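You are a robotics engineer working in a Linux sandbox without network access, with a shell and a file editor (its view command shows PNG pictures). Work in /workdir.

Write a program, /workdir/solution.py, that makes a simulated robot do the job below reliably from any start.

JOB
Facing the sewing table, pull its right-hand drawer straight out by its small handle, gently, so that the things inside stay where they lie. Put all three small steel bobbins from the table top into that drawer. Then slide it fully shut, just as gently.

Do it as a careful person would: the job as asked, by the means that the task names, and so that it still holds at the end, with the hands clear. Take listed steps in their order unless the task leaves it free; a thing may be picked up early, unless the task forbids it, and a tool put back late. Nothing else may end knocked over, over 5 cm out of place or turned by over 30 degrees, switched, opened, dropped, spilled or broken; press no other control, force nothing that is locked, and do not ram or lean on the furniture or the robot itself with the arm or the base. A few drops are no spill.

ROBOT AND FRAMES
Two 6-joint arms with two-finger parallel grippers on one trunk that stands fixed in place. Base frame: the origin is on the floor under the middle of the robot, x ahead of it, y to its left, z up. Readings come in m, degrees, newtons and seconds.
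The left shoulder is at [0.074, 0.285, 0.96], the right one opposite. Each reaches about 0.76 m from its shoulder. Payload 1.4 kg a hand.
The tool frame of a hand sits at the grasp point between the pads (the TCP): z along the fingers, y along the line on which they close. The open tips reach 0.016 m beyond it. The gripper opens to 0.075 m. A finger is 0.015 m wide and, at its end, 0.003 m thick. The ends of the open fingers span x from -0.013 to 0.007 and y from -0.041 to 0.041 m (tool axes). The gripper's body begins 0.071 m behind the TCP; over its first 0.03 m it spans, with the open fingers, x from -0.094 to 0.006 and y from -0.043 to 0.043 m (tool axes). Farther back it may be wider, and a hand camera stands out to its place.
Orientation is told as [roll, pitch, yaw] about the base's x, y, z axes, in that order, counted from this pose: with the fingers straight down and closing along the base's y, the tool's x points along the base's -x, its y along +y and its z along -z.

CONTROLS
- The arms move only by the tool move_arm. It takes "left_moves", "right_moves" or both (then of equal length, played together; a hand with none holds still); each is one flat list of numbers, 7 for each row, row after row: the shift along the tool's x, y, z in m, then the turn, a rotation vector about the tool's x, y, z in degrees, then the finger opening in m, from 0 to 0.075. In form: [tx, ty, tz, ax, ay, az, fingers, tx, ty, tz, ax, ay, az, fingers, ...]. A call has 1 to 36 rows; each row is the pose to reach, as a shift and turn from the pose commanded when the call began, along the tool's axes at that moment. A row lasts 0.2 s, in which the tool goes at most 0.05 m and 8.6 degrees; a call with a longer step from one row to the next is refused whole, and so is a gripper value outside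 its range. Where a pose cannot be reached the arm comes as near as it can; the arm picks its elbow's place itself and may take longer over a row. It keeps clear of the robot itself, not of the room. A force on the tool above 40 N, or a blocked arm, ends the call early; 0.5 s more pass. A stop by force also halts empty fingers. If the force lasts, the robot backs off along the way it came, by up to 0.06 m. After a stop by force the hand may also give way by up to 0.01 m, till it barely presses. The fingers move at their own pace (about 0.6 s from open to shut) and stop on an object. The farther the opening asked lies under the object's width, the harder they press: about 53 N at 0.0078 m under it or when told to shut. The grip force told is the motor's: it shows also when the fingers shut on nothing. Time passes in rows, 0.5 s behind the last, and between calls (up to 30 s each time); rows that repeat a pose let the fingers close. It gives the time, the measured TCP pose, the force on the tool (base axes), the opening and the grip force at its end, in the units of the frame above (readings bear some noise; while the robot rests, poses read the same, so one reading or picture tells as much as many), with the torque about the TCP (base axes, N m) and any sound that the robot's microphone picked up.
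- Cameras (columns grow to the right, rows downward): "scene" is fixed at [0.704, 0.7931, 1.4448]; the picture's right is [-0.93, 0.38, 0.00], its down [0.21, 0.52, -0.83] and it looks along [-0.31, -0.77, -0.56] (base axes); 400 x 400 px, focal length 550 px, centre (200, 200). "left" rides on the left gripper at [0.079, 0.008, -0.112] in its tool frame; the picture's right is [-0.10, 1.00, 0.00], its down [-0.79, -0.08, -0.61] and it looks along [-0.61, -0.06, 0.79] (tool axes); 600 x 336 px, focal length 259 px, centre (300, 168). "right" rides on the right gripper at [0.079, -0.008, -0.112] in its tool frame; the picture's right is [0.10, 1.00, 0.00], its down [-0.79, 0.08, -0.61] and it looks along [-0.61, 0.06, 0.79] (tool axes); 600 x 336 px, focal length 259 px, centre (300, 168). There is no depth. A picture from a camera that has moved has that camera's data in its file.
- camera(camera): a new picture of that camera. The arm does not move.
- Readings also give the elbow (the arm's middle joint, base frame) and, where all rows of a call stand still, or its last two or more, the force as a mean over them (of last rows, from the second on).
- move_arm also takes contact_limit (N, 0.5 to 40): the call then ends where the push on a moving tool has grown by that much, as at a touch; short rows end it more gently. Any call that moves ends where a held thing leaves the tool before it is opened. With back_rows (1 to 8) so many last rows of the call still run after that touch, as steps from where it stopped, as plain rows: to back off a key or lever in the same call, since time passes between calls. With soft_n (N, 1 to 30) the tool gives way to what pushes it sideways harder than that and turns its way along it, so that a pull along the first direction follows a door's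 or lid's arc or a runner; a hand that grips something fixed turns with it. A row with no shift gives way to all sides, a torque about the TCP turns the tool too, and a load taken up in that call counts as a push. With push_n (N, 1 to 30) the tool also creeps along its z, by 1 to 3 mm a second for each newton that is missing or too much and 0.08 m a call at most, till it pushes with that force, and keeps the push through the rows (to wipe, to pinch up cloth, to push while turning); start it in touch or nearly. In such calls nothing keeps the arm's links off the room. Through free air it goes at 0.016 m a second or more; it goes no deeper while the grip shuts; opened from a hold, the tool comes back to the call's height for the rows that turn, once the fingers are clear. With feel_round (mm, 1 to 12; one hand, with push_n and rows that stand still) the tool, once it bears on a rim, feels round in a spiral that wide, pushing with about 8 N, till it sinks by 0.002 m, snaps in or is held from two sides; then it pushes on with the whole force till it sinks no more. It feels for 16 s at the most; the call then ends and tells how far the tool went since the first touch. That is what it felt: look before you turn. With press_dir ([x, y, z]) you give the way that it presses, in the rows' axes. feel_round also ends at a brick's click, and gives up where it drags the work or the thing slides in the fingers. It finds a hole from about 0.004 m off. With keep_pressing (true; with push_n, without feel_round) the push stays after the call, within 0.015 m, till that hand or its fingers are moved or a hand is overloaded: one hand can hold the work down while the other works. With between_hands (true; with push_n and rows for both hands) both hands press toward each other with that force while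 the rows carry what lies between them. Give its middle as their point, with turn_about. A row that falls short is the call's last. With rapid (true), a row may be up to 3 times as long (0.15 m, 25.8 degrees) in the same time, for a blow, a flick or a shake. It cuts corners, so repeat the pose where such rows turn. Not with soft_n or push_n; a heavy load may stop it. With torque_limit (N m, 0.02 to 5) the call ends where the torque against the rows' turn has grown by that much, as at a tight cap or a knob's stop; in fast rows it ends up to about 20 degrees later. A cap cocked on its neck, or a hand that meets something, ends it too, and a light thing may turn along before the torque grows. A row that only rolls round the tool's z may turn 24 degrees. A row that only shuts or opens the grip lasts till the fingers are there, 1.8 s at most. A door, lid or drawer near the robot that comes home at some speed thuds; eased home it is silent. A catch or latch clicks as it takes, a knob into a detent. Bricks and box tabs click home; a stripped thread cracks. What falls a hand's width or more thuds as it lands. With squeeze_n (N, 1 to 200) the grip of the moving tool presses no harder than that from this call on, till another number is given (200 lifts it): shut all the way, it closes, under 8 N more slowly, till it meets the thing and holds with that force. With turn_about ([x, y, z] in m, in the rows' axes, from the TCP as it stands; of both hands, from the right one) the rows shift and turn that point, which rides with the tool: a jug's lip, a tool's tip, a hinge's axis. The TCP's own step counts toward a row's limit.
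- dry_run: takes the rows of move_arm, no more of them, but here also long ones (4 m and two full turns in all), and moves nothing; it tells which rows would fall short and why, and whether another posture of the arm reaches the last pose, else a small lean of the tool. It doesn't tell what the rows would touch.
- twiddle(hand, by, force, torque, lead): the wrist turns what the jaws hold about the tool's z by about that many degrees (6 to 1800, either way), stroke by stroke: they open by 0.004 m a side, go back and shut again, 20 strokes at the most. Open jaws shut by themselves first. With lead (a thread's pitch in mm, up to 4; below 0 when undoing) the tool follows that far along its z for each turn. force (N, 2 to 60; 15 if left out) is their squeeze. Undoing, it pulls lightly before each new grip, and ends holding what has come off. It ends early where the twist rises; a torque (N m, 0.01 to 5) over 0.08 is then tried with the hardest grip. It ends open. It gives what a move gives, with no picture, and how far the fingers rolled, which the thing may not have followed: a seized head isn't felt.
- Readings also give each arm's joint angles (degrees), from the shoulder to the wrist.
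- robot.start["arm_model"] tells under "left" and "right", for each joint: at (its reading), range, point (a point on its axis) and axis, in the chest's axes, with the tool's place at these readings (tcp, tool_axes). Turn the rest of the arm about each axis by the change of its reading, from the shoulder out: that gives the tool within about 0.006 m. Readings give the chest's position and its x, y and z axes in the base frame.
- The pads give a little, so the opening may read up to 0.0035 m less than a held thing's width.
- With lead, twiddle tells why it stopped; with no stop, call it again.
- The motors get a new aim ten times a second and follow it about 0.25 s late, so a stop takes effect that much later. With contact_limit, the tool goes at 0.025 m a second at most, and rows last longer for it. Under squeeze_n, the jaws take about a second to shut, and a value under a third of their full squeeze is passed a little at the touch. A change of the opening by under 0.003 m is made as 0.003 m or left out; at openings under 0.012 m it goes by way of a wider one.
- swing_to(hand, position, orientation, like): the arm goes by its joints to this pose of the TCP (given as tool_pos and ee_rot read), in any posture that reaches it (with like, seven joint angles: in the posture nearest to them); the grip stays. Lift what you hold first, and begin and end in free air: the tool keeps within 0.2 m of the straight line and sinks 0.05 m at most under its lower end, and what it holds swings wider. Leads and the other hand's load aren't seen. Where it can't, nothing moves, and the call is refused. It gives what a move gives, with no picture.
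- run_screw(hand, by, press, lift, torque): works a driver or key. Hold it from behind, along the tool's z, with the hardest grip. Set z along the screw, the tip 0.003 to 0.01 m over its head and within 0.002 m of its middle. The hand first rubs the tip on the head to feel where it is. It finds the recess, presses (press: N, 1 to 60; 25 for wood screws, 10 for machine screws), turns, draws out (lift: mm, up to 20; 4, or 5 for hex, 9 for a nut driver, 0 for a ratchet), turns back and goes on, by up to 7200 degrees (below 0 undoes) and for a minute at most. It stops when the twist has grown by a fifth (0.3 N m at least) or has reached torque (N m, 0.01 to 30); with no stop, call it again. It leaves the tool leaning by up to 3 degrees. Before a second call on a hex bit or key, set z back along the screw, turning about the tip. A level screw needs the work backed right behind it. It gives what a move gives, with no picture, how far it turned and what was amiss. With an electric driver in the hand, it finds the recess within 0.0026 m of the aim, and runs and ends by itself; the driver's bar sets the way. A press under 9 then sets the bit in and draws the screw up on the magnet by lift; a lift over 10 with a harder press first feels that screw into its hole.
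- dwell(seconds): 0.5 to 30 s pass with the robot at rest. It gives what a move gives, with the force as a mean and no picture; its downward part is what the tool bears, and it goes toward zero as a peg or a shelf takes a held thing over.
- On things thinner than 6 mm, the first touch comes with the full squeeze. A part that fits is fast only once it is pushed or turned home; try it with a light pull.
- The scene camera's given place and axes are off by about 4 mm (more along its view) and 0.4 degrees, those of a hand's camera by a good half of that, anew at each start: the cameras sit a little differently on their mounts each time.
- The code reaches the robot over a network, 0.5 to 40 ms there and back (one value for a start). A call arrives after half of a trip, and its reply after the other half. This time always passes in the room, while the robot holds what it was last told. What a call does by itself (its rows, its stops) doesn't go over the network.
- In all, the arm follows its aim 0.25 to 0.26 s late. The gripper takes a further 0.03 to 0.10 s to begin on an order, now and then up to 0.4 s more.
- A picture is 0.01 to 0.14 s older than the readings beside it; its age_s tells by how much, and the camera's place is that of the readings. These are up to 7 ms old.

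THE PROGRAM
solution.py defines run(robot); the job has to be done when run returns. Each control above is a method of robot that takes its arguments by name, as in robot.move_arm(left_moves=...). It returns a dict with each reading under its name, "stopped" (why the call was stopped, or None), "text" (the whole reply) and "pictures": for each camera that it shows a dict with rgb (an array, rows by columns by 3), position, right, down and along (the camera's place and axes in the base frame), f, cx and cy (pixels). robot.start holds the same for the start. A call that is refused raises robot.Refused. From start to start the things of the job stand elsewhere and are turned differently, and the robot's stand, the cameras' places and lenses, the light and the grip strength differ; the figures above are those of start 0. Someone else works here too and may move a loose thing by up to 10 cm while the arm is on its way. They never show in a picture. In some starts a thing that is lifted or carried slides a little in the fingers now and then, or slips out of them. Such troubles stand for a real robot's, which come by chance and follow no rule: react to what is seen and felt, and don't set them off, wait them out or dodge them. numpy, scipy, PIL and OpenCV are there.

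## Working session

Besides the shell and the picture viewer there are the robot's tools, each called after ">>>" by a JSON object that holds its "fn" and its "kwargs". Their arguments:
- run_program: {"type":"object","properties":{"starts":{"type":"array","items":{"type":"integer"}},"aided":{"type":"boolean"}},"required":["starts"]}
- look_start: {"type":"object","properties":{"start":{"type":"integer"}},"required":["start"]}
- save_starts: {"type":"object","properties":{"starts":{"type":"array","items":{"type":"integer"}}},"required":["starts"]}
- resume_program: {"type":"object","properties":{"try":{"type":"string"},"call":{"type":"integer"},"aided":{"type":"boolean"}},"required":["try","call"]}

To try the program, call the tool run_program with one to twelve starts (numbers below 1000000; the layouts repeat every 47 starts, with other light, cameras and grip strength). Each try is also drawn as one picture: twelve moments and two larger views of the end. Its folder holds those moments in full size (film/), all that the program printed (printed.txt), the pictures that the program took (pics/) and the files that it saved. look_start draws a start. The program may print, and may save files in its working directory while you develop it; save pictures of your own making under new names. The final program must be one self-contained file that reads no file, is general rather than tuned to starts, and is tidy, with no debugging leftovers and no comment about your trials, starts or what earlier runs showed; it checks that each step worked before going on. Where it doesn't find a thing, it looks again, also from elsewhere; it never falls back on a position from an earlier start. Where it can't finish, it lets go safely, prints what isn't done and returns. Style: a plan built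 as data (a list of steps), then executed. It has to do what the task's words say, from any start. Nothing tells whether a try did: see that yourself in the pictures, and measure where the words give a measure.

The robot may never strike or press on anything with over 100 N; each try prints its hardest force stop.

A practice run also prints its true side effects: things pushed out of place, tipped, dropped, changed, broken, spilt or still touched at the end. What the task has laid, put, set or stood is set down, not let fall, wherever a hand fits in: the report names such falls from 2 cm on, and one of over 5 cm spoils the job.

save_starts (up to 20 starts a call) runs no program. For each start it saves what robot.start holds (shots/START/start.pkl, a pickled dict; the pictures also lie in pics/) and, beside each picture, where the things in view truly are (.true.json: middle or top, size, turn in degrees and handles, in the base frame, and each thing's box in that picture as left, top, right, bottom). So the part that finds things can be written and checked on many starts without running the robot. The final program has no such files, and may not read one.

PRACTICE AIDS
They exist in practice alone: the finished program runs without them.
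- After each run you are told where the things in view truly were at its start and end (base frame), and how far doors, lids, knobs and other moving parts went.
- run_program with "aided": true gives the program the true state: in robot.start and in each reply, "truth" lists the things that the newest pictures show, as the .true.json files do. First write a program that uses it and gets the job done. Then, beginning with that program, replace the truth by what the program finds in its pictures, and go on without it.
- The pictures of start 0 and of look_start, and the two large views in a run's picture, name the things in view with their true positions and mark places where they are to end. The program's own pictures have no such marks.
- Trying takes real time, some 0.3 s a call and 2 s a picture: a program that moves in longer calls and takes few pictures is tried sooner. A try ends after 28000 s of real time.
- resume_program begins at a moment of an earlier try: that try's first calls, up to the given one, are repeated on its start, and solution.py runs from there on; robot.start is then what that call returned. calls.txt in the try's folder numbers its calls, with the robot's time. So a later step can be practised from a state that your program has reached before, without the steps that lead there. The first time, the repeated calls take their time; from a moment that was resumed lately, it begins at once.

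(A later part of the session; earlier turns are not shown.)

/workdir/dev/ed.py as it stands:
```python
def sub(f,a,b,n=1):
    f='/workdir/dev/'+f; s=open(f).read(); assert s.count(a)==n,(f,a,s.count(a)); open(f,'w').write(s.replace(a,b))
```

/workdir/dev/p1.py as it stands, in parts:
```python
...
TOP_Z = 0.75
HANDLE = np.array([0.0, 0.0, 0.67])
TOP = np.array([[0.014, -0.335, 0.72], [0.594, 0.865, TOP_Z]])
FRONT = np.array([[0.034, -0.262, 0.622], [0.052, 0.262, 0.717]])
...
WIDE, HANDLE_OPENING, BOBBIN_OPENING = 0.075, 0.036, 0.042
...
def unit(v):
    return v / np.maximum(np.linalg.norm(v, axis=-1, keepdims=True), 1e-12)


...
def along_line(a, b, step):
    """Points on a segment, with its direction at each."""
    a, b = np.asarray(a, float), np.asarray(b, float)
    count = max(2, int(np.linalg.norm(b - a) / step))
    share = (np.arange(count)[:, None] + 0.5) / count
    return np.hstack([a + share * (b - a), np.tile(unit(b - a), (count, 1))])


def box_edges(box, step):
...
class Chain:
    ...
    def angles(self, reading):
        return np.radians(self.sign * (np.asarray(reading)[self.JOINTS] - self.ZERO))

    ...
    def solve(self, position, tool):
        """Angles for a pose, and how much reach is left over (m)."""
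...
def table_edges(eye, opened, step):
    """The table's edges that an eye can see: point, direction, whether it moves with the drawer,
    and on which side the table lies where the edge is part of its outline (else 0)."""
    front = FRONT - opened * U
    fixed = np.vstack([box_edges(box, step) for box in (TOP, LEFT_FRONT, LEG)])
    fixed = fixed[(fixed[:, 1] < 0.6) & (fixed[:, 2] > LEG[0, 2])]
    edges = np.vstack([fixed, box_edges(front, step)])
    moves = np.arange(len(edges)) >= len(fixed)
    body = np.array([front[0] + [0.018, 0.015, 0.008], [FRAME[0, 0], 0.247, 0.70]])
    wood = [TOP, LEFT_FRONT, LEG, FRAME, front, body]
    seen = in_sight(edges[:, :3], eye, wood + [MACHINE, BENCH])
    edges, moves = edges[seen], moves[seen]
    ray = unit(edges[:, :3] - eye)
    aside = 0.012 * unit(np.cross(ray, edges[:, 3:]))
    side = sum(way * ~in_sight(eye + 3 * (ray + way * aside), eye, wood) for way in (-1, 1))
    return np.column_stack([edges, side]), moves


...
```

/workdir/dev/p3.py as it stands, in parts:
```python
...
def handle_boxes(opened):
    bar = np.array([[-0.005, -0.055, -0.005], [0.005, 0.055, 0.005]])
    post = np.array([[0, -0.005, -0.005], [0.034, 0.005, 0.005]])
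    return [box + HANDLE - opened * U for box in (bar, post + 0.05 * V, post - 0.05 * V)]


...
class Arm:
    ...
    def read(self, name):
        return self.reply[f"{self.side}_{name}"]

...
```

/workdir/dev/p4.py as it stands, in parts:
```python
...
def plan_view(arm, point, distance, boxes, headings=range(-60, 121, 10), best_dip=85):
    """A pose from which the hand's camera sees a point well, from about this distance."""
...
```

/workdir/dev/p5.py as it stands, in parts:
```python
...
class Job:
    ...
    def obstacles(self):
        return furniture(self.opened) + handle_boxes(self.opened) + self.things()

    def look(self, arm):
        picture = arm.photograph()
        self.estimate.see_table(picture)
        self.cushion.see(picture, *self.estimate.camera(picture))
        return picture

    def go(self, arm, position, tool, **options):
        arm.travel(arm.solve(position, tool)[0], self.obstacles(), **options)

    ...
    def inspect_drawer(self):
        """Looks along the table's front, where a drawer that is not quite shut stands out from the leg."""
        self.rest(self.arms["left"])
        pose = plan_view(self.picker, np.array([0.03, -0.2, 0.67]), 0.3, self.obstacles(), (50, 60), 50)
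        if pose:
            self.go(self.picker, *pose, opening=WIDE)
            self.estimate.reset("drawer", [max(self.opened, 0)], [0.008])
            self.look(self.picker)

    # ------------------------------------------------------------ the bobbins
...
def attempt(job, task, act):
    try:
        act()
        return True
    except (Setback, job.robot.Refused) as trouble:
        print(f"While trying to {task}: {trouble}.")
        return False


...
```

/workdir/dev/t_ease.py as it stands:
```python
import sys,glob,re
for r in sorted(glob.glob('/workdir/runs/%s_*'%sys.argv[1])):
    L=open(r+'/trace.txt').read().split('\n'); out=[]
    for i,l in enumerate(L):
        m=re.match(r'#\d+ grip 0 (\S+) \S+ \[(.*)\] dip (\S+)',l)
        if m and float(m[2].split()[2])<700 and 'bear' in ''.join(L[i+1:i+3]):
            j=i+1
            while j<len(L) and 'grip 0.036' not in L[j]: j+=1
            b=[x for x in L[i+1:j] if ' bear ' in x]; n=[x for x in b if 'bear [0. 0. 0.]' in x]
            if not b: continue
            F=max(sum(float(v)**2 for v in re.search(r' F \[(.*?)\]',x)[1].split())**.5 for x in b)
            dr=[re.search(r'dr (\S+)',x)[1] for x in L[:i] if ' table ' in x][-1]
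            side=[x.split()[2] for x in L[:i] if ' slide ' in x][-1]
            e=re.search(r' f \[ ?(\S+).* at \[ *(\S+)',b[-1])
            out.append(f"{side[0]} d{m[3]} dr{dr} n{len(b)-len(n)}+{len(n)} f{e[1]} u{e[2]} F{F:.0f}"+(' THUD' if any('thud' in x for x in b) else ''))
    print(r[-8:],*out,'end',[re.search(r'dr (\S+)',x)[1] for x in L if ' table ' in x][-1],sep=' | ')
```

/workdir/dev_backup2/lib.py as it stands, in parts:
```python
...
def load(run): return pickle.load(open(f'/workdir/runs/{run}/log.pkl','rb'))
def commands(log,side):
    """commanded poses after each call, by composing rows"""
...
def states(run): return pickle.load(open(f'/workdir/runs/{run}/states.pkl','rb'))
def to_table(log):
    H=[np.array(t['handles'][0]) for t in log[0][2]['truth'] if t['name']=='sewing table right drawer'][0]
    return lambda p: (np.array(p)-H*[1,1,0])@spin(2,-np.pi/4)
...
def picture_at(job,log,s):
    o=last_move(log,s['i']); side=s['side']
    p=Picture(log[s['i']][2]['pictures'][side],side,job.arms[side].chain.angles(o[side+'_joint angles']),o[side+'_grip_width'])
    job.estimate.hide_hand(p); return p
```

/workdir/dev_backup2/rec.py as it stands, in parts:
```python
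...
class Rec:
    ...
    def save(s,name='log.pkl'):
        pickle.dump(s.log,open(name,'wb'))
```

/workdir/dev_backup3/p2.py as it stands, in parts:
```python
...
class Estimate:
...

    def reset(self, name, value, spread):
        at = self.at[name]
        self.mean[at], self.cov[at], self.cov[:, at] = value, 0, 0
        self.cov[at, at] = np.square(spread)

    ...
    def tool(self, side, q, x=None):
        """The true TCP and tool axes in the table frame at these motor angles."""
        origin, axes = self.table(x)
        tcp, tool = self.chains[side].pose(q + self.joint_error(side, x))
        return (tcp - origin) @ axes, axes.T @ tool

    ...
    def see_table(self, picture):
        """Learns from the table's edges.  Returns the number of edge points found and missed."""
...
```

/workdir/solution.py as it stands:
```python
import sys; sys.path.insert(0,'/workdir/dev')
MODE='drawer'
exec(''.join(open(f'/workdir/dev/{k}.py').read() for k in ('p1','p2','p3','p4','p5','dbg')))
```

>>> {"fn": "run_program", "kwargs": {"starts": [357,344,329,331,370,373,340,330], "aided": true}}

```text
start 357: the program ran to its end; ended at 165 s after 76 calls; force stops 0; side effects: none; picture: runs/030_start357/film.png
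truly, at the start (base frame, m): sewing table right drawer middle [0.752, -0.246, 0.651], slid to 0.0 (shut 0.0, open 0.34); bobbin middle [0.579, -0.223, 0.757], turned 39.0 degrees; bobbin middle [0.511, -0.245, 0.757], turned 64.0 degrees; bobbin middle [0.454, -0.363, 0.757], turned -138.0 degrees; rough stone middle [0.275, -0.601, 0.863], turned 160.0 degrees; rough stone middle [0.328, -0.547, 0.865], turned 116.0 degrees; rough stone middle [0.222, -0.654, 0.863], turned 64.0 degrees; stone tray middle [0.297, -0.622, 0.862], turned -135.0 degrees; rough stone middle [0.318, -0.644, 0.864], turned 169.0 degrees; rough stone middle [0.371, -0.592, 0.864], turned -103.0 degrees; rough stone middle [0.265, -0.697, 0.863], turned -176.0 degrees; pot saucer middle [0.113, -0.75, 0.862], turned 135.0 degrees; potting bench left drawer middle [0.193, -0.804, 0.751], slid to 0.0 (shut 0.0, open 0.34); stone tumbler middle [0.488, -0.827, 0.935], turned -135.0 degrees; soil scoop middle [0.092, -0.912, 0.871], turned 135.0 degrees
truly, at the end (base frame, m): sewing table right drawer middle [0.752, -0.246, 0.651], slid to 0.0 (shut 0.0, open 0.34); bobbin middle [0.579, -0.223, 0.757], turned 39.0 degrees; bobbin middle [0.511, -0.245, 0.757], turned 64.0 degrees; bobbin middle [0.454, -0.363, 0.757], turned -138.0 degrees; rough stone middle [0.328, -0.547, 0.865], turned 116.0 degrees; rough stone middle [0.371, -0.592, 0.864], turned -103.0 degrees; rough stone middle [0.275, -0.601, 0.863], turned 160.0 degrees; stone tray middle [0.297, -0.622, 0.862], turned -135.0 degrees; rough stone middle [0.318, -0.644, 0.864], turned 169.0 degrees; rough stone middle [0.222, -0.654, 0.863], turned 64.0 degrees; pin cushion middle [0.636, -0.467, 0.77]; sewing machine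 stitch dial middle [0.794, -0.313, 0.96], turned to 0.0 degrees (shut 0.0, open 180.0)
truly, parts that move: sewing table right drawer slides from 0 (shut) to 340 (open) mm: 0 at the start, 0 to 293.7 on the way, 0 at the end; potting bench left drawer slides from 0 (shut) to 340 (open) mm: 0 at the start, 0 to 0 on the way, 0 at the end; stone tumbler power switch slides from 0 (shut) to 12 (open) mm: -0 at the start, -0 to -0 on the way, -0 at the end; stone tumbler lid turns from 0 (shut) to 95 (open) degrees: -0 at the start, -0 to -0 on the way, -0 at the end; sewing machine stitch dial turns from 0 (shut) to 180 (open) degrees: 0 at the start, 0 to 0 on the way, 0 at the end; sewing machine power switch slides from 0 (shut) to 12 (open) mm: -0 at the start, -0 to -0 on the way, -0 at the end; sewing machine hand wheel turns from 0 (shut) to 360 (open) degrees: -0 at the start, -0 to -0 on the way, -0 at the end
All steps are done.

start 344: the program ran to its end; ended at 169 s after 72 calls; force stops 0; side effects: none; picture: runs/030_start344/film.png
truly, at the start (base frame, m): sewing table right drawer middle [0.787, -0.281, 0.651], slid to 0.0 (shut 0.0, open 0.34); bobbin middle [0.689, -0.265, 0.757], turned 11.0 degrees; bobbin middle [0.576, -0.375, 0.757], turned 128.0 degrees; bobbin middle [0.595, -0.454, 0.757], turned 138.0 degrees; rough stone middle [0.364, -0.583, 0.865], turned 116.0 degrees; rough stone middle [0.31, -0.637, 0.863], turned 160.0 degrees; rough stone middle [0.406, -0.627, 0.864], turned -103.0 degrees; stone tray middle [0.332, -0.658, 0.862], turned -135.0 degrees; rough stone middle [0.353, -0.679, 0.864], turned 169.0 degrees; rough stone middle [0.258, -0.689, 0.863], turned 64.0 degrees
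truly, at the end (base frame, m): sewing table right drawer middle [0.787, -0.281, 0.651], slid to -0.0 (shut 0.0, open 0.34); bobbin middle [0.689, -0.265, 0.757], turned 11.0 degrees; bobbin middle [0.576, -0.375, 0.757], turned 128.0 degrees; bobbin middle [0.595, -0.454, 0.757], turned 138.0 degrees; rough stone middle [0.364, -0.583, 0.865], turned 116.0 degrees; rough stone middle [0.406, -0.627, 0.864], turned -103.0 degrees; rough stone middle [0.31, -0.637, 0.863], turned 160.0 degrees; stone tray middle [0.332, -0.658, 0.862], turned -135.0 degrees; rough stone middle [0.353, -0.679, 0.864], turned 169.0 degrees; rough stone middle [0.258, -0.689, 0.863], turned 64.0 degrees
truly, parts that move: sewing table right drawer slides from 0 (shut) to 340 (open) mm: 0 at the start, 0 to 291.9 on the way, -0 at the end; sewing machine power switch slides from 0 (shut) to 12 (open) mm: -0 at the start, -0 to -0 on the way, -0 at the end; sewing machine stitch dial turns from 0 (shut) to 180 (open) degrees: 0 at the start, 0 to 0 on the way, 0 at the end; sewing machine hand wheel turns from 0 (shut) to 360 (open) degrees: -0 at the start, -0 to -0 on the way, -0 at the end
All steps are done.

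start 329: the program ran to its end; ended at 197 s after 95 calls; force stops 0; side effects: none; picture: runs/030_start329/film.png
truly, at the start (base frame, m): sewing table right drawer middle [0.787, -0.211, 0.651], slid to 0.0 (shut 0.0, open 0.34); bobbin middle [0.595, -0.233, 0.757], turned -63.0 degrees; bobbin middle [0.604, -0.454, 0.757], turned -154.0 degrees; bobbin middle [0.539, -0.235, 0.757], turned -110.0 degrees; rough stone middle [0.364, -0.512, 0.865], turned 116.0 degrees; rough stone middle [0.406, -0.557, 0.864], turned -103.0 degrees; stone tray middle [0.332, -0.587, 0.862], turned -135.0 degrees; rough stone middle [0.353, -0.608, 0.864], turned 169.0 degrees; pin cushion middle [0.672, -0.431, 0.77]
truly, at the end (base frame, m): sewing table right drawer middle [0.787, -0.211, 0.651], slid to 0.0 (shut 0.0, open 0.34); bobbin middle [0.595, -0.233, 0.757], turned -63.0 degrees; bobbin middle [0.604, -0.454, 0.757], turned -154.0 degrees; bobbin middle [0.539, -0.235, 0.757], turned -110.0 degrees; rough stone middle [0.364, -0.512, 0.865], turned 116.0 degrees; rough stone middle [0.406, -0.557, 0.864], turned -103.0 degrees; rough stone middle [0.31, -0.566, 0.863], turned 160.0 degrees; stone tray middle [0.332, -0.587, 0.862], turned -135.0 degrees; rough stone middle [0.353, -0.608, 0.864], turned 169.0 degrees; rough stone middle [0.258, -0.619, 0.863], turned 64.0 degrees; rough stone middle [0.3, -0.661, 0.863], turned -176.0 degrees; stone tumbler power switch middle [0.488, -0.679, 0.887], slid to -0.0 (shut 0.0, open 0.012); pin cushion middle [0.672, -0.431, 0.77]
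truly, parts that move: sewing table right drawer slides from 0 (shut) to 340 (open) mm: 0 at the start, 0 to 296 on the way, 0 at the end; stone tumbler power switch slides from 0 (shut) to 12 (open) mm: -0 at the start, -0 to -0 on the way, -0 at the end; sewing machine power switch slides from 0 (shut) to 12 (open) mm: -0 at the start, -0 to -0 on the way, -0 at the end; sewing machine stitch dial turns from 0 (shut) to 180 (open) degrees: 0 at the start, 0 to 0 on the way, 0 at the end; sewing machine hand wheel turns from 0 (shut) to 360 (open) degrees: -0 at the start, -0 to -0 on the way, -0 at the end
All steps are done.

start 331: the program ran to its end; ended at 160 s after 75 calls; force stops 0; side effects: none; picture: runs/030_start331/film.png
truly, at the start (base frame, m): sewing table right drawer middle [0.787, -0.14, 0.651], slid to 0.0 (shut 0.0, open 0.34); bobbin middle [0.53, -0.168, 0.757], turned 8.0 degrees; bobbin middle [0.537, -0.247, 0.757], turned 62.0 degrees; bobbin middle [0.566, -0.36, 0.757], turned -121.0 degrees; rough stone middle [0.364, -0.441, 0.865], turned 116.0 degrees; rough stone middle [0.31, -0.495, 0.863], turned 160.0 degrees; rough stone middle [0.406, -0.486, 0.864], turned -103.0 degrees; stone tray middle [0.332, -0.516, 0.862], turned -135.0 degrees; rough stone middle [0.353, -0.538, 0.864], turned 169.0 degrees; rough stone middle [0.258, -0.548, 0.863], turned 64.0 degrees; rough stone middle [0.3, -0.591, 0.863], turned -176.0 degrees
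truly, at the end (base frame, m): sewing table right drawer middle [0.787, -0.14, 0.651], slid to -0.0 (shut 0.0, open 0.34); bobbin middle [0.53, -0.168, 0.757], turned 8.0 degrees; bobbin middle [0.537, -0.247, 0.757], turned 62.0 degrees; bobbin middle [0.566, -0.36, 0.757], turned -121.0 degrees; rough stone middle [0.364, -0.441, 0.865], turned 116.0 degrees; rough stone middle [0.406, -0.486, 0.864], turned -103.0 degrees; rough stone middle [0.31, -0.495, 0.863], turned 160.0 degrees; stone tray middle [0.332, -0.516, 0.862], turned -135.0 degrees; rough stone middle [0.353, -0.538, 0.864], turned 169.0 degrees; rough stone middle [0.258, -0.548, 0.863], turned 64.0 degrees; rough stone middle [0.3, -0.591, 0.863], turned -176.0 degrees; stone tumbler power switch middle [0.488, -0.608, 0.887], slid to -0.0 (shut 0.0, open 0.012); pin cushion middle [0.672, -0.361, 0.77]
truly, parts that move: sewing table right drawer slides from 0 (shut) to 340 (open) mm: 0 at the start, 0 to 296.3 on the way, -0 at the end; stone tumbler power switch slides from 0 (shut) to 12 (open) mm: -0 at the start, -0 to -0 on the way, -0 at the end; sewing machine power switch slides from 0 (shut) to 12 (open) mm: -0 at the start, -0 to -0 on the way, -0 at the end; stone tumbler lid turns from 0 (shut) to 95 (open) degrees: -0 at the start, -0 to -0 on the way, -0 at the end; sewing machine stitch dial turns from 0 (shut) to 180 (open) degrees: 0 at the start, 0 to 0 on the way, 0 at the end; sewing machine hand wheel turns from 0 (shut) to 360 (open) degrees: -0 at the start, -0 to -0 on the way, -0 at the end
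All steps are done.

start 370: the program ran to its end; ended at 181 s after 76 calls; force stops 0; side effects: none; picture: runs/030_start370/film.png
truly, at the start (base frame, m): sewing table right drawer middle [0.822, -0.246, 0.651], slid to 0.0 (shut 0.0, open 0.34); bobbin middle [0.725, -0.254, 0.757], turned 147.0 degrees; bobbin middle [0.592, -0.251, 0.757], turned 146.0 degrees; bobbin middle [0.622, -0.31, 0.757], turned 13.0 degrees; rough stone middle [0.399, -0.547, 0.865], turned 116.0 degrees; rough stone middle [0.345, -0.601, 0.863], turned 160.0 degrees; rough stone middle [0.442, -0.592, 0.864], turned -103.0 degrees; stone tray middle [0.368, -0.622, 0.862], turned -135.0 degrees; rough stone middle [0.388, -0.644, 0.864], turned 169.0 degrees; rough stone middle [0.293, -0.654, 0.863], turned 64.0 degrees
truly, at the end (base frame, m): sewing table right drawer middle [0.822, -0.246, 0.651], slid to 0.0 (shut 0.0, open 0.34); bobbin middle [0.725, -0.254, 0.757], turned 147.0 degrees; bobbin middle [0.556, -0.33, 0.757], turned 151.0 degrees; bobbin middle [0.622, -0.31, 0.757], turned 13.0 degrees; rough stone middle [0.399, -0.547, 0.865], turned 116.0 degrees; rough stone middle [0.345, -0.601, 0.863], turned 160.0 degrees; rough stone middle [0.442, -0.592, 0.864], turned -103.0 degrees; stone tray middle [0.368, -0.622, 0.862], turned -135.0 degrees; rough stone middle [0.388, -0.644, 0.864], turned 169.0 degrees; rough stone middle [0.293, -0.654, 0.863], turned 64.0 degrees; rough stone middle [0.335, -0.697, 0.863], turned -176.0 degrees
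truly, parts that move: sewing table right drawer slides from 0 (shut) to 340 (open) mm: 0 at the start, 0 to 290.4 on the way, 0 at the end; sewing machine power switch slides from 0 (shut) to 12 (open) mm: -0 at the start, -0 to -0 on the way, -0 at the end; sewing machine stitch dial turns from 0 (shut) to 180 (open) degrees: 0 at the start, 0 to 0 on the way, 0 at the end; sewing machine hand wheel turns from 0 (shut) to 360 (open) degrees: -0 at the start, -0 to -0 on the way, -0 at the end
note #68 heard: thud
All steps are done.

start 373: the program ran to its end; ended at 183 s after 85 calls; force stops 0; side effects: none; picture: runs/030_start373/film.png
truly, at the start (base frame, m): sewing table right drawer middle [0.822, -0.175, 0.651], slid to 0.0 (shut 0.0, open 0.34); bobbin middle [0.698, -0.158, 0.757], turned -112.0 degrees; bobbin middle [0.658, -0.122, 0.757], turned 78.0 degrees; bobbin middle [0.536, -0.314, 0.757], turned -98.0 degrees; rough stone middle [0.399, -0.477, 0.865], turned 116.0 degrees; rough stone middle [0.442, -0.521, 0.864], turned -103.0 degrees; stone tray middle [0.368, -0.552, 0.862], turned -135.0 degrees; rough stone middle [0.388, -0.573, 0.864], turned 169.0 degrees
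truly, at the end (base frame, m): sewing table right drawer middle [0.822, -0.175, 0.651], slid to 0.0 (shut 0.0, open 0.34); bobbin middle [0.698, -0.158, 0.757], turned -112.0 degrees; bobbin middle [0.658, -0.122, 0.757], turned 78.0 degrees; bobbin middle [0.536, -0.314, 0.757], turned -98.0 degrees; rough stone middle [0.399, -0.477, 0.865], turned 116.0 degrees; rough stone middle [0.345, -0.53, 0.863], turned 160.0 degrees; rough stone middle [0.442, -0.521, 0.864], turned -103.0 degrees; stone tray middle [0.368, -0.552, 0.862], turned -135.0 degrees; rough stone middle [0.388, -0.573, 0.864], turned 169.0 degrees; rough stone middle [0.293, -0.583, 0.863], turned 64.0 degrees; rough stone middle [0.335, -0.626, 0.863], turned -176.0 degrees; stone tumbler power switch middle [0.523, -0.643, 0.887], slid to -0.0 (shut 0.0, open 0.012)
truly, parts that move: sewing table right drawer slides from 0 (shut) to 340 (open) mm: 0 at the start, 0 to 295.4 on the way, 0 at the end; stone tumbler power switch slides from 0 (shut) to 12 (open) mm: -0 at the start, -0 to -0 on the way, -0 at the end; sewing machine power switch slides from 0 (shut) to 12 (open) mm: -0 at the start, -0 to -0 on the way, -0 at the end; sewing machine stitch dial turns from 0 (shut) to 180 (open) degrees: 0 at the start, 0 to 0 on the way, 0 at the end; sewing machine hand wheel turns from 0 (shut) to 360 (open) degrees: -0 at the start, -0 to -0 on the way, -0 at the end
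All steps are done.

start 340: the program ran to its end; ended at 251 s after 105 calls; force stops 1, the hardest at 40 N; side effects: none; picture: runs/030_start340/film.png
truly, at the start (base frame, m): sewing table right drawer middle [0.858, -0.211, 0.651], slid to 0.0 (shut 0.0, open 0.34); bobbin middle [0.548, -0.319, 0.757], turned 70.0 degrees; bobbin middle [0.508, -0.296, 0.757], turned 135.0 degrees; bobbin middle [0.609, -0.363, 0.757], turned -135.0 degrees; rough stone middle [0.434, -0.512, 0.865], turned 116.0 degrees; rough stone middle [0.477, -0.557, 0.864], turned -103.0 degrees; stone tray middle [0.403, -0.587, 0.862], turned -135.0 degrees; pin cushion middle [0.742, -0.431, 0.77]
truly, at the end (base frame, m): sewing table right drawer middle [0.858, -0.211, 0.651], slid to 0.0 (shut 0.0, open 0.34); bobbin middle [0.548, -0.319, 0.757], turned 70.0 degrees; bobbin middle [0.508, -0.296, 0.757], turned 135.0 degrees; bobbin middle [0.609, -0.363, 0.757], turned -135.0 degrees; rough stone middle [0.434, -0.512, 0.865], turned 116.0 degrees; rough stone middle [0.381, -0.566, 0.863], turned 160.0 degrees; rough stone middle [0.477, -0.557, 0.864], turned -103.0 degrees; stone tray middle [0.403, -0.587, 0.862], turned -135.0 degrees; rough stone middle [0.424, -0.608, 0.864], turned 169.0 degrees; rough stone middle [0.371, -0.661, 0.863], turned -176.0 degrees
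truly, parts that move: sewing table right drawer slides from 0 (shut) to 340 (open) mm: 0 at the start, 0 to 283.3 on the way, 0 at the end; sewing machine power switch slides from 0 (shut) to 12 (open) mm: -0 at the start, -0 to -0 on the way, -0 at the end; sewing machine stitch dial turns from 0 (shut) to 180 (open) degrees: 0 at the start, 0 to 0 on the way, 0 at the end; sewing machine hand wheel turns from 0 (shut) to 360 (open) degrees: -0 at the start, -0 to -0 on the way, -0 at the end
note #71 heard: thud
While trying to ease the drawer fully shut: the right arm was stopped (stopped in row 10 (right hand): the force on the tool passed its limit at 40 N (the readings are from after the stop); the commanded pose is now the measured one).
All steps are done.

start 330: the program ran to its end; ended at 176 s after 82 calls; force stops 0; side effects: none; picture: runs/030_start330/film.png
truly, at the start (base frame, m): sewing table right drawer middle [0.858, -0.069, 0.651], slid to 0.0 (shut 0.0, open 0.34); bobbin middle [0.688, -0.274, 0.757], turned -113.0 degrees; bobbin middle [0.771, -0.243, 0.757], turned 133.0 degrees; bobbin middle [0.684, -0.181, 0.757], turned -35.0 degrees; rough stone middle [0.434, -0.37, 0.865], turned 116.0 degrees; rough stone middle [0.381, -0.424, 0.863], turned 160.0 degrees; rough stone middle [0.477, -0.415, 0.864], turned -103.0 degrees; stone tray middle [0.403, -0.445, 0.862], turned -135.0 degrees; rough stone middle [0.328, -0.477, 0.863], turned 64.0 degrees; rough stone middle [0.424, -0.467, 0.864], turned 169.0 degrees; rough stone middle [0.371, -0.52, 0.863], turned -176.0 degrees
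truly, at the end (base frame, m): sewing table right drawer middle [0.858, -0.069, 0.651], slid to 0.0 (shut 0.0, open 0.34); bobbin middle [0.688, -0.274, 0.757], turned -113.0 degrees; bobbin middle [0.771, -0.243, 0.757], turned 133.0 degrees; bobbin middle [0.684, -0.181, 0.757], turned -35.0 degrees; rough stone middle [0.434, -0.37, 0.865], turned 116.0 degrees; rough stone middle [0.381, -0.424, 0.863], turned 160.0 degrees; stone tray middle [0.403, -0.445, 0.862], turned -135.0 degrees; rough stone middle [0.477, -0.415, 0.864], turned -103.0 degrees; rough stone middle [0.424, -0.467, 0.864], turned 169.0 degrees; rough stone middle [0.328, -0.477, 0.863], turned 64.0 degrees; rough stone middle [0.371, -0.52, 0.863], turned -176.0 degrees; stone tumbler power switch middle [0.559, -0.537, 0.887], slid to -0.0 (shut 0.0, open 0.012); pot saucer middle [0.219, -0.573, 0.862], turned 135.0 degrees; stone tumbler lid middle [0.59, -0.647, 1.025], turned to -0.0 degrees (shut 0.0, open 95.0); clay pot middle [0.304, -0.686, 0.895], turned 135.0 degrees; stone tumbler grit disc middle [0.594, -0.651, 0.969], turned to -0.0 degrees (shut 0.0, open 360.0)
truly, parts that move: sewing table right drawer slides from 0 (shut) to 340 (open) mm: 0 at the start, 0 to 291.1 on the way, 0 at the end; stone tumbler power switch slides from 0 (shut) to 12 (open) mm: -0 at the start, -0 to -0 on the way, -0 at the end; stone tumbler lid turns from 0 (shut) to 95 (open) degrees: -0 at the start, -0 to -0 on the way, -0 at the end; stone tumbler grit disc turns from 0 (shut) to 360 (open) degrees: -0 at the start, -0 to -0 on the way, -0 at the end; sewing machine power switch slides from 0 (shut) to 12 (open) mm: -0 at the start, -0 to -0 on the way, -0 at the end; sewing machine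 stitch dial turns from 0 (shut) to 180 (open) degrees: 0 at the start, 0 to 0 on the way, 0 at the end
All steps are done.
```

```bash
cd /workdir; python3 dev/t_ease.py 030; awk '/grip 0 /{k++} k==3' runs/030_start340/trace.txt | grep -v ^note | cut -c1-130 | head -24
```

```text
start329 | l d35 dr-2.1 n6+0 f-9.5 u-295.9 F25 | l d25 dr289.7 n7+0 f12.6 u-40.8 F22 | l d14 dr39.5 n3+32 f17. u12.4 F25 | end | -1.1
start330 | l d20 dr-0.7 n6+0 f-12.6 u-298.5 F20 | l d15 dr292.7 n7+0 f13.5 u-40.1 F21 | l d15 dr39.5 n3+19 f23.7 u3.5 F28 | end | -21.8
start331 | l d15 dr-0.7 n7+0 f-9. u-302.3 F15 | l d15 dr290.4 n6+0 f9.2 u-42. F15 | l d15 dr42.9 n3+13 f14.3 u6.7 F25 | end | -0.3
start340 | r d25 dr0.1 n10+0 f-13.3 u-294.1 F31 | r d20 dr287.6 n12+0 f13. u-35.3 F19 | r d10 dr43.2 n7+4 f18.2 u3.4 F26 THUD | r d10 dr0.7 n0+12 f21.6 u5.6 F29 | end | 0.3
start344 | r d30 dr-0.1 n8+0 f-10.1 u-300.9 F19 | r d30 dr294.0 n9+0 f10.4 u-40.5 F17 | r d5 dr48.5 n5+5 f13.8 u-2. F19 | end | 0.6
start357 | l d40 dr-0.0 n6+0 f-7.8 u-301.3 F14 | l d29 dr298.2 n7+0 f9.8 u-40.9 F16 | l d14 dr44.0 n3+13 f16. u-2.5 F25 | end | 0.2
start370 | r d30 dr-0.5 n9+0 f-11.3 u-300.9 F18 | r d30 dr293.5 n11+0 f10.7 u-38.5 F14 | r d5 dr45.8 n6+5 f15.6 u0.6 F25 THUD | end | 1.0
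start373 | l d33 dr-1.1 n5+0 f-6. u-298.8 F20 | l d30 dr297.4 n6+0 f8.9 u-39.9 F17 | l d19 dr39.2 n3+24 f23.8 u-0.5 F23 | end | -0.3
#59 grip 0 0.0099 52.3 [-44.1 -17.5 670.4] dip 10
#61 bear [5. 0. 0.] f [0. 0. 0.] at [-43.8 -17.3 670.2] F [ -6.3 -15.8  12.5] rot [-0.7 -0.9  0.3]
#62 bear [10.  0.  0.] f [1.5 0.  0. ] at [-42.8 -17.5 669.6] F [-11.3 -18.7  13.5] rot [-0.4 -1.5  0.3]
#63 bear [10.  0.  0.] f [4.3 0.  0. ] at [-41.7 -17.6 669.8] F [-11.8 -18.   12.6] rot [-0.5 -1.6  0.2]
#64 bear [10.  0.  0.] f [7.1 0.  0. ] at [-40.4 -18.3 669.9] F [-13.1 -14.5   8.7] rot [-0.5 -1.6  0. ]
#65 bear [10.  0.  0.] f [9.9 0.  0. ] at [-37.8 -18.7 669.6] F [-15.1 -13.3   8.7] rot [-0.7 -1.5  0. ]
#66 bear [10.  0.  0.] f [12.2  0.   0. ] at [-28.6 -19.3 669.8] F [-14.2 -15.6   9.7] rot [-0.8 -1.4 -0.1]
#67 bear [17.9  0.   0. ] f [12.5  0.   0. ] at [-12.2 -19.2 669.4] F [-14.9 -15.8  10.4] rot [-0.9 -1.3  0.1]
#68 bear [0. 0. 0.] f [15.  0.  0.] at [ -9.5 -19.8 669.2] F [-13.7 -11.    5.4] rot [-0.9 -1.1  0. ]
#69 bear [0. 0. 0.] f [16.1  0.   0. ] at [ -7.4 -19.2 670.8] F [-13.   -6.9   3.5] rot [-0.7 -1.1  0.3]
#70 bear [0. 0. 0.] f [17.3  0.   0. ] at [ -4.1 -19.9 669.6] F [-13.6  -9.7   5.5] rot [-1.  -0.9  0.4]
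#71 bear [0. 0. 0.] f [18.2  0.   0. ] at [  3.4 -20.1 670.1] F [-15.3 -12.2   8. ] rot [-1.1 -0.6  0.4] heard: thud
While trying to ease the drawer fully shut: the right arm was stopped (stopped in row 10 (right hand): the force on the tool passe
#74 grip 0.036 0.0359 0.0 [ -0.1 -18.7 669.8] dip 10
#75 slide right [-51.  -48.8 679.9] err [ 3.7 -1.7 -3.8] F [ 2.2  4.9 -6. ] w 35.9  stops so far: 1, the hardest at 40 N
#76  table right (55, 7) dr 0.4 place [709.7 -66.8 -45. ]
#77 slide right [-54.7 -47.9 701.1] err [ 1.4 -2.7 -0.7] F [ 1.8  5.7 -6.8] w 74.7  stops so far: 1, the hardest at 40 N
#78  table right (45, 3) dr 0.8 place [709.7 -66.8 -45. ]
#79 slide right [-29.5 -33.1 675.9] err [ 4.8 -2.1  0.4] F [-1.8 -4.2  4.7] w 35.9  stops so far: 1, the hardest at 40 N
#80  table right (56, 4) dr 0.7 place [709.6 -66.9 -45. ]
#81 slide right [ -3.8 -18.4 670.6] err [ 4.5 -4.1 -2.4] F [-2.9 -8.1  6.4] w 35.9  stops so far: 1, the hardest at 40 N
#82 slide right [ -3.8 -18.4 670.6] err [ 4.2 -1.3 -1.9] F [-2.4 -7.4  6.9] w 35.9  stops so far: 1, the hardest at 40 N
#83 slide right [ -3.8 -18.4 670.6] err [-0.1 -0.6 -3.2] F [ 1.   2.4 -4.5] w 35.9  stops so far: 1, the hardest at 40 N
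#84 slide right [ -3.8 -18.4 670.6] err [ 0.2 -0.2 -0.3] F [-0.  -1.6  1.3] w 35.9  stops so far: 1, the hardest at 40 N
```

```bash
cd /workdir; tail -7 runs/030_start330/trace.txt | cut -c1-150; cd dev; python3 - <<'E'
from lib import *
log=load('030_start340'); ch,cmd=commands(log,'right')
for i in range(66,74):
    n,k,o=log[i]; q,sp=ch.solve(*cmd[i]); print(i,len(k['right_moves'])//7,'cmd',np.degrees(q),'%.1f'%(sp*1e3),'meas',np.degrees(ch.angles(o['right_joint angles'])),o['right_contact_force'])
print(np.array(log[72][1]['right_moves']).reshape(-1,7)*[1e3,1e3,1e3,1,1,1,1])
log=load('030_start330'); i=[i for i,l in enumerate(log) if l[0]=='camera'][-1]
from PIL import Image; Image.fromarray(np.asarray(log[i][2]['pictures']['right']['rgb'],np.uint8)).save('b.png')
E
```

```text
#77 slide left [-54.6  -8.3 687.2] err [-1.6  1.1 -3.5] F [ 3.8  2.4 -4.3] w 35.8 
#78  table left (63, 11) dr -4.4 place [708.3  74.  -45.1]
#79 slide left [-424.6  -73.2 1017.4] err [1.2 0.3 0.6] F [3.3 3.6 2.6] w 74.9 
#80 slide right [  -7.9 -267.9  823.1] err [ 0.3  0.3 -1. ] F [1.6 1.3 1.1] w 74.9 
#81  table right (85, 8) dr -21.8 place [709.8  76.4 -45. ]
#82 slide right [  10.  -514.  1058.6] err [-0.1 -0.6  0.7] F [1.7 4.7 1.3] w 74.9 
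All steps are done.
66 8 cmd [  24.76  100.8   -36.03 -139.96  -42.92 -104.37] 31.4 meas [  28.4  101.   -35.  -143.7  -43.1 -103.2] [-21.1, -1.0, 9.7]
67 8 cmd [  23.    101.8   -38.67 -138.62  -41.05 -103.77] 27.5 meas [  26.6  102.1  -37.8 -142.2  -41.2 -102.7] [-21.7, -0.7, 10.4]
68 14 cmd [  22.51  101.66  -38.77 -138.21  -41.35 -103.72] 27.3 meas [  26.3  102.1  -37.9 -142.   -40.9 -102.8] [-17.5, 1.9, 5.4]
69 13 cmd [  21.97  101.7   -39.07 -137.92  -41.11 -103.58] 26.9 meas [  26.   102.   -38.  -142.   -40.3 -102.7] [-14.1, 4.3, 3.5]
70 13 cmd [  21.47  101.52  -39.4  -137.38  -40.95 -103.47] 26.4 meas [  25.6  102.1  -38.3 -141.5  -39.8 -102.7] [-16.5, 2.8, 5.5]
71 13 cmd [  20.93  101.91  -40.18 -136.98  -40.63 -103.32] 25.3 meas [  24.8  102.2  -39.2 -140.4  -39.  -102.8] [-19.4, 2.2, 8.0]
72 11 cmd [  20.41  102.39  -41.37 -136.42  -39.78 -103.11] 23.7 meas [  25.2  102.6  -39.5 -141.2  -38.9 -102.4] [-2.9, -1.4, 1.0]
73 4 cmd [  20.41  102.39  -41.37 -136.42  -39.78 -103.11] 23.7 meas [  25.2  102.6  -39.5 -141.2  -38.9 -102.5] [-2.9, 0.4, 0.9]
[[-0.04  0.03  0.13  0.    0.01 -0.    0.  ]
 [-0.11  0.1   0.4   0.    0.03 -0.    0.  ]
 [-0.23  0.2   0.79  0.01  0.06 -0.    0.  ]
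 [-0.39  0.33  1.32  0.01  0.11 -0.    0.  ]
 [-0.54  0.46  1.84  0.02  0.15 -0.    0.  ]
 [-0.7   0.59  2.37  0.03  0.19 -0.    0.  ]
 [-0.86  0.72  2.89  0.03  0.23 -0.    0.  ]
 [-1.02  0.86  3.42  0.04  0.28 -0.    0.  ]
 [-1.14  0.96  3.81  0.04  0.31 -0.    0.  ]
 [-1.22  1.03  4.07  0.04  0.33 -0.    0.  ]
 [-1.27  1.06  4.2   0.04  0.34 -0.    0.  ]]
```

View /workdir/dev/b.png

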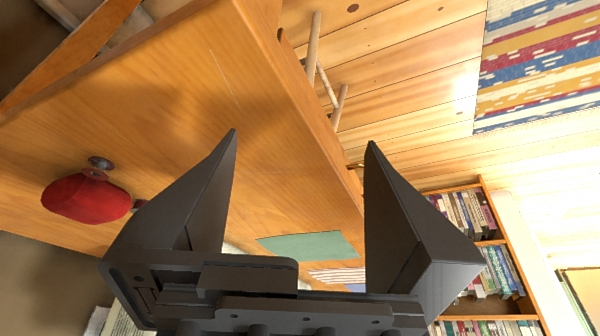

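```bash
cd /workdir/dev; python3 - <<'E'
from ed import sub
sub('p1.py','''    edges = np.vstack([fixed, box_edges(front, step)])
''','''    handle = HANDLE - opened * U
    bar = [handle + way * BAR_RADIUS * unit(np.cross(handle - eye, V)) for way in (-1, 1)]
    edges = np.vstack([fixed, box_edges(front, step), *(along_line(a - 0.05 * V, a + 0.05 * V, step / 2) for a in bar[:2*USEBAR])])
''')
sub('p1.py',"HANDLE = np.array([0.0, 0.0, 0.67])\n","HANDLE, BAR_RADIUS = np.array([0.0, 0.0, 0.67]), 0.005\nUSEBAR=1\n")
E
cat > t_bar.py <<'E'
from lib import *
import lib
from multiprocessing import Pool
def one(run):
    log=load(run); S=states(run); job=Job(types.SimpleNamespace(start=log[0][2])); e=job.estimate; T=to_table(log); res=[]
    def truth(i): return -[T(t['handles'][0])[0] for t in log[i][2]['truth'] if t['name']=='sewing table right drawer'][0]
    def setup(k):
        e.mean,e.cov=S[k]['mean'].copy(),S[k]['cov'].copy()
        for side in e.last:
            js=[s for s in S[:k+1] if s['side']==side]
            if js: e.last[side]=picture_at(job,log,js[-1]).angles
    # inspect
    out={}
    for use in (0,1):
        lib.USEBAR=use; o=[]
        for prior in (0,0.006,0.012):
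            setup(len(S)-2); e.reset('drawer',[prior],[0.008]); e.see_table(picture_at(job,log,S[-1])); o.append(e['drawer'][0]*1e3)
        g=[]
        for k in range(2,len(S)):
            side=S[k]['side']; i=S[k]['i']
            nxt=[j for j in range(i+1,min(i+7,len(log))) if log[j][0]=='camera' or log[j][1].get(side+'_moves',[1])[-1]==0]
            if not nxt or log[nxt[0]][0]=='camera': continue
            j=nxt[0]; w=log[j][2][side+'_grip_width']
            if not .006<w<.013 or log[j][2][side+'_tool_pos'][2]>.7: continue
            setup(k-2)
            for kk in (k-1,k): e.see_table(picture_at(job,log,S[kk]))
            q=job.arms[side].chain.angles(log[j+1][2][side+'_joint angles']); p,R=e.tool(side,q)
            d=(p-(HANDLE-e['drawer'][0]*U))@R
            g.append((e['drawer'][0]*1e3-truth(i)*1e3,d[1]*1e3))
        out[use]=(o,g)
    return run,out
runs=[os.path.basename(r) for p in sys.argv[1:] for r in sorted(glob.glob(f'/workdir/runs/{p}_*'))]
A={0:[],1:[]}
with Pool(2) as P:
    for run,out in P.imap(one,runs):
        print(run[-8:],*['%5.1f %5.1f %5.1f '%tuple(out[u][0])+' '.join('(%.1f %.1f)'%x for x in out[u][1]) for u in (0,1)],sep=' || ')
        for u in A: A[u]+=out[u][1]
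for u in A: print(u,np.sqrt((np.array(A[u])**2).mean(0)))
E
OMP_NUM_THREADS=1 python3 t_bar.py 025 030
```

```text
start235 ||  -0.2  -0.1  -0.1 (-3.1 -0.3) ||  -0.2  -0.1  -0.1 (-2.9 -0.5)
start237 ||  -0.4  -0.6  -0.3 (-3.2 -0.6) ||  -0.5  -0.5  -0.3 (-2.7 0.2)
start239 ||  -0.3  -0.3  -0.0 (1.9 1.2) ||  -0.2  -0.3  -0.0 (2.0 1.3)
start240 ||   0.3   0.5   0.4 (3.1 0.5) ||   0.3   0.6   0.3 (2.8 -0.4)
start246 ||  -0.0   0.0   0.1 (1.9 -3.8) ||  -0.0   0.0   0.1 (1.8 -3.8)
start250 ||   0.4   0.3   0.5 (0.8 -1.1) ||   0.4   0.3   0.5 (0.7 -1.1)
start263 ||  -0.9  -1.1  -0.7 (-4.8 11.9) (-1.2 1.7) ||  -1.0  -0.4  -0.6 (-3.5 6.1) (-0.0 0.9)
start266 ||   0.4   0.5   0.5 (-2.6 -0.7) ||   0.4   0.5   0.5 (-2.7 -1.3)
start276 ||  -1.1  -0.9  -1.0 (-0.0 -3.1) ||  -1.1  -0.9  -0.9 (-0.2 -3.1)
start279 ||  -0.5  -0.4  -0.4 (-6.6 -1.5) ||  -0.6  -0.5  -0.4 (-6.5 -1.6)
start329 ||  -1.0  -0.9  -0.7 (-5.8 -0.7) (-9.3 1.4) ||  -0.9  -0.8  -0.7 (-4.9 -1.3) (-9.5 0.7)
start330 || -21.8   0.5   0.5 (1.3 -0.1) (-3.5 1.0) ||   0.2   0.4   0.6 (1.3 -0.4) (-3.4 1.1)
start331 ||  -0.3  -0.2  -0.2 (-5.0 0.3) (-4.7 -2.3) ||  -0.3  -0.2  -0.2 (-5.2 0.1) (-4.1 -1.7)
start340 ||   0.2   0.3   0.3 (5.0 -2.5) (2.2 -0.1) (0.7 0.1) ||  -0.2   0.1   0.3 (4.4 -2.6) (2.2 0.1) (0.8 0.5)
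start344 ||   0.6   0.6   0.7 (2.0 -1.6) (2.2 0.0) ||   0.6   0.6   0.7 (2.0 -1.3) (2.1 0.2)
start357 ||   0.3   0.3   0.3 (4.8 -1.7) (3.7 3.5) ||   0.1   0.3   0.3 (4.3 -4.4) (3.3 0.4)
start370 ||   0.9   1.0   1.1 (2.9 -2.3) (1.1 1.6) ||   1.0   1.0   1.2 (3.0 -2.4) (-0.0 1.5)
start373 ||  -0.2  -0.0  -0.0 (1.9 0.6) (-1.9 1.6) ||  -0.1   0.0  -0.0 (4.9 -1.0) (-1.6 2.4)
0 [3.71 2.78]
1 [3.59 2.06]
```

```bash
cd /workdir/dev; python3 - <<'E'
from ed import sub
sub('p1.py',"USEBAR=1\n","")
sub('p1.py'," for a in bar[:2*USEBAR])])"," for a in bar)])")
sub('p2.py','''    def reset(self, name, value, spread):''','''    def spread(self, name):
        return np.sqrt(self.cov.diagonal()[self.at[name]].max())

    def reset(self, name, value, spread):''')
sub('p5.py','''        pose = plan_view(self.picker, np.array([0.03, -0.2, 0.67]), 0.3, self.obstacles(), (50, 60), 50)
        if pose:
            self.go(self.picker, *pose, opening=WIDE)
            self.estimate.reset("drawer", [max(self.opened, 0)], [0.008])
            self.look(self.picker)
''','''        for headings in ((50, 60), (30, 40), (70, 80)):
            self.estimate.reset("drawer", [max(self.opened, 0)], [0.008])
            pose = plan_view(self.picker, np.array([0.03, -0.2, 0.67]), 0.3, self.obstacles(), headings, 50)
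            if pose:
                self.go(self.picker, *pose, opening=WIDE)
                self.look(self.picker)
            if self.opened > -0.004 and self.estimate.spread("drawer") < 0.003:
                return
        self.estimate.reset("drawer", [max(self.opened, 0)], [0.008])
''')
sub('p3.py',"bar = np.array([[-0.005, -0.055, -0.005], [0.005, 0.055, 0.005]])","bar = np.array([[-BAR_RADIUS, -0.055, -BAR_RADIUS], [BAR_RADIUS, 0.055, BAR_RADIUS]])")
from lib import *
print([round(float(states(os.path.basename(r))[-1]['cov'][3,3]**.5*1e3),1) for r in sorted(glob.glob('/workdir/runs/0[23][50]_*'))])
E
cat > build.sh <<'E'
cd /workdir/dev; python3 - <<'P'
import re
s='\n\n\n'.join(open(f'p{k}.py').read().strip('\n') for k in range(1,6))+'\n'
open('/workdir/solution.py','w').write(s)
P
E
sh build.sh; cd ..; wc solution.py; awk 'length>130' solution.py | wc -l; python3 -m pyflakes solution.py 2>&1 | head; python3 - <<'E'
import ast,re
s=open('/workdir/solution.py').read(); t=ast.parse(s)
names=set()
for n in ast.walk(t):
    if isinstance(n,(ast.FunctionDef,ast.ClassDef)): names.add(n.name)
    if isinstance(n,ast.Name) and isinstance(n.ctx,ast.Store): names.add(n.id)
    if isinstance(n,ast.Attribute) and isinstance(n.ctx,ast.Store): names.add(n.attr)
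    if isinstance(n,ast.alias): names.add(n.asname or n.name)
    if isinstance(n,ast.arg): names.add(n.arg)
print([n for n in names if len(re.findall(r'\b'+n+r'\b',s))<2])
E
```

```text
[0.5, 0.5, 0.8, 0.8, 0.8, 0.8, 0.8, 0.7, 0.8, 0.8, 0.7, 0.8, 0.8, 0.8, 0.8, 0.8, 0.8, 0.8, 0.8, 0.9]
 1348  8235 67367 solution.py
3
python3.13: No module named pyflakes
['run', '__getitem__']
```

```bash
cd /workdir/dev; python3 - <<'E'
from ed import sub
sub('p5.py',"except (Setback, job.robot.Refused) as trouble:","except (Setback, job.robot.Refused, np.linalg.LinAlgError) as trouble:")
E
sh build.sh; cd ..; awk 'length>125 {print FILENAME":"NR": "$0}' solution.py; grep -n -i -E "truth|open\(|pickle|debug|start [0-9]|trial" solution.py; python3 -c "import solution; print('ok')"
```

```text
solution.py:291:         weight = np.minimum(np.linalg.norm(ahead - pixels, axis=-1), 5) * picture.cells(pixels)[2] * np.where(edges[:, 6], 1, 0.5)
solution.py:292:         scores.append((picture.edge_score(pixels, normals_of(pixels, ahead), 4) * weight).sum(1) / np.sqrt(weight.sum(1) + 30))
solution.py:362:         ranked = sorted(((colour + 5 * fit, centre) for colour, (fit, centre) in zip(score[peaks], fits)), key=lambda hit: -hit[0])
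solution.py:492:             return (picture.eye + error[:3] - origin) @ axes, axes.T @ Rotation.from_rotvec(error[3:]).as_matrix() @ picture.axes
solution.py:598:         trials = [trial(place, 0.04 if first.side else 0.01, first) for first in pictures[-5:] for place in table_places(first, 2)]
solution.py:632:     body = [(x, y, -0.084, 0.013) for x, y in zip(*grid([-0.081, -0.056, -0.031, -0.006], [-0.047, -0.024, 0, 0.024, 0.047]))]
solution.py:925:     k, score = best_of(arm, stops, tool, merit, BOBBIN_OPENING, furniture(opened) + things, (0.001, 0.009), things + [MACHINE])
solution.py:941:     merit = enough(apart - 0.035, 0.02) + enough(v - INSIDE[0, 1] - 0.03, 0.04) - (tilt / 0.7) ** 2 - 0.5 * np.hypot(u, v + 0.14)
solution.py:944:     k, _ = best_of(arm, [position + up * Z for up in (0, 0.04, 0.08, 0.13)], tool, merit, BOBBIN_OPENING, boxes, (0.008, 0.01), walls)
591:        def trial(place, spread, first):
598:        trials = [trial(place, 0.04 if first.side else 0.01, first) for first in pictures[-5:] for place in table_places(first, 2)]
599:        trials.append(trial(max(trials, key=lambda t: t[0])[2]["table"], 0.01, pictures[-1]))
600:        _, fits, best = max(trials, key=lambda t: t[0])
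ok
```

```bash
cd /workdir/dev; awk 'length>120 {print FILENAME":"FNR": "$0}' p?.py
```

```text
p1.py:289:         pixels, ahead = (picture.project(origins + (edges[:, :3] + step * edges[:, 3:6]) @ axes.T, picture.eye, picture.axes)
p1.py:291:         weight = np.minimum(np.linalg.norm(ahead - pixels, axis=-1), 5) * picture.cells(pixels)[2] * np.where(edges[:, 6], 1, 0.5)
p1.py:292:         scores.append((picture.edge_score(pixels, normals_of(pixels, ahead), 4) * weight).sum(1) / np.sqrt(weight.sum(1) + 30))
p1.py:324:         self.tint, self.light = picture.sample(picture.tint, pixels), np.log(picture.sample(picture.rgb, pixels).mean(2) + 5)
p1.py:358:         score = disc * (0.75 + 0.25 * self.around(self.backed, self.seen, 0, 12)[0] + 0.6 * np.tanh(hole / 0.5)) - 1.5 * ring
p1.py:362:         ranked = sorted(((colour + 5 * fit, centre) for colour, (fit, centre) in zip(score[peaks], fits)), key=lambda hit: -hit[0])
p2.py:82:             return (picture.eye + error[:3] - origin) @ axes, axes.T @ Rotation.from_rotvec(error[3:]).as_matrix() @ picture.axes
p2.py:188:         trials = [trial(place, 0.04 if first.side else 0.01, first) for first in pictures[-5:] for place in table_places(first, 2)]
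p3.py:12:     body = [(x, y, -0.084, 0.013) for x, y in zip(*grid([-0.081, -0.056, -0.031, -0.006], [-0.047, -0.024, 0, 0.024, 0.047]))]
p4.py:55:     k, score = best_of(arm, stops, tool, merit, HANDLE_OPENING, furniture(least) + handle_boxes(least)[1:], (0.001, 0.012))
p4.py:83:     k, score = best_of(arm, stops, tool, merit, BOBBIN_OPENING, furniture(opened) + things, (0.001, 0.009), things + [MACHINE])
p4.py:97:     position[:, 2] = np.maximum(position[:, 2], INSIDE[0, 2] + 0.003 - (tool[:, 2] @ tips[:, :3].T - tips[:, 3]).min(-1))
p4.py:99:     merit = enough(apart - 0.035, 0.02) + enough(v - INSIDE[0, 1] - 0.03, 0.04) - (tilt / 0.7) ** 2 - 0.5 * np.hypot(u, v + 0.14)
p4.py:102:     k, _ = best_of(arm, [position + up * Z for up in (0, 0.04, 0.08, 0.13)], tool, merit, BOBBIN_OPENING, boxes, (0.008, 0.01), walls)
p5.py:55:                 arm.home = arm.chain.solve(np.array([x, y, z + 0.02 * again]), aim(heading - 12 * again, dip + 4 * again))[0]
```

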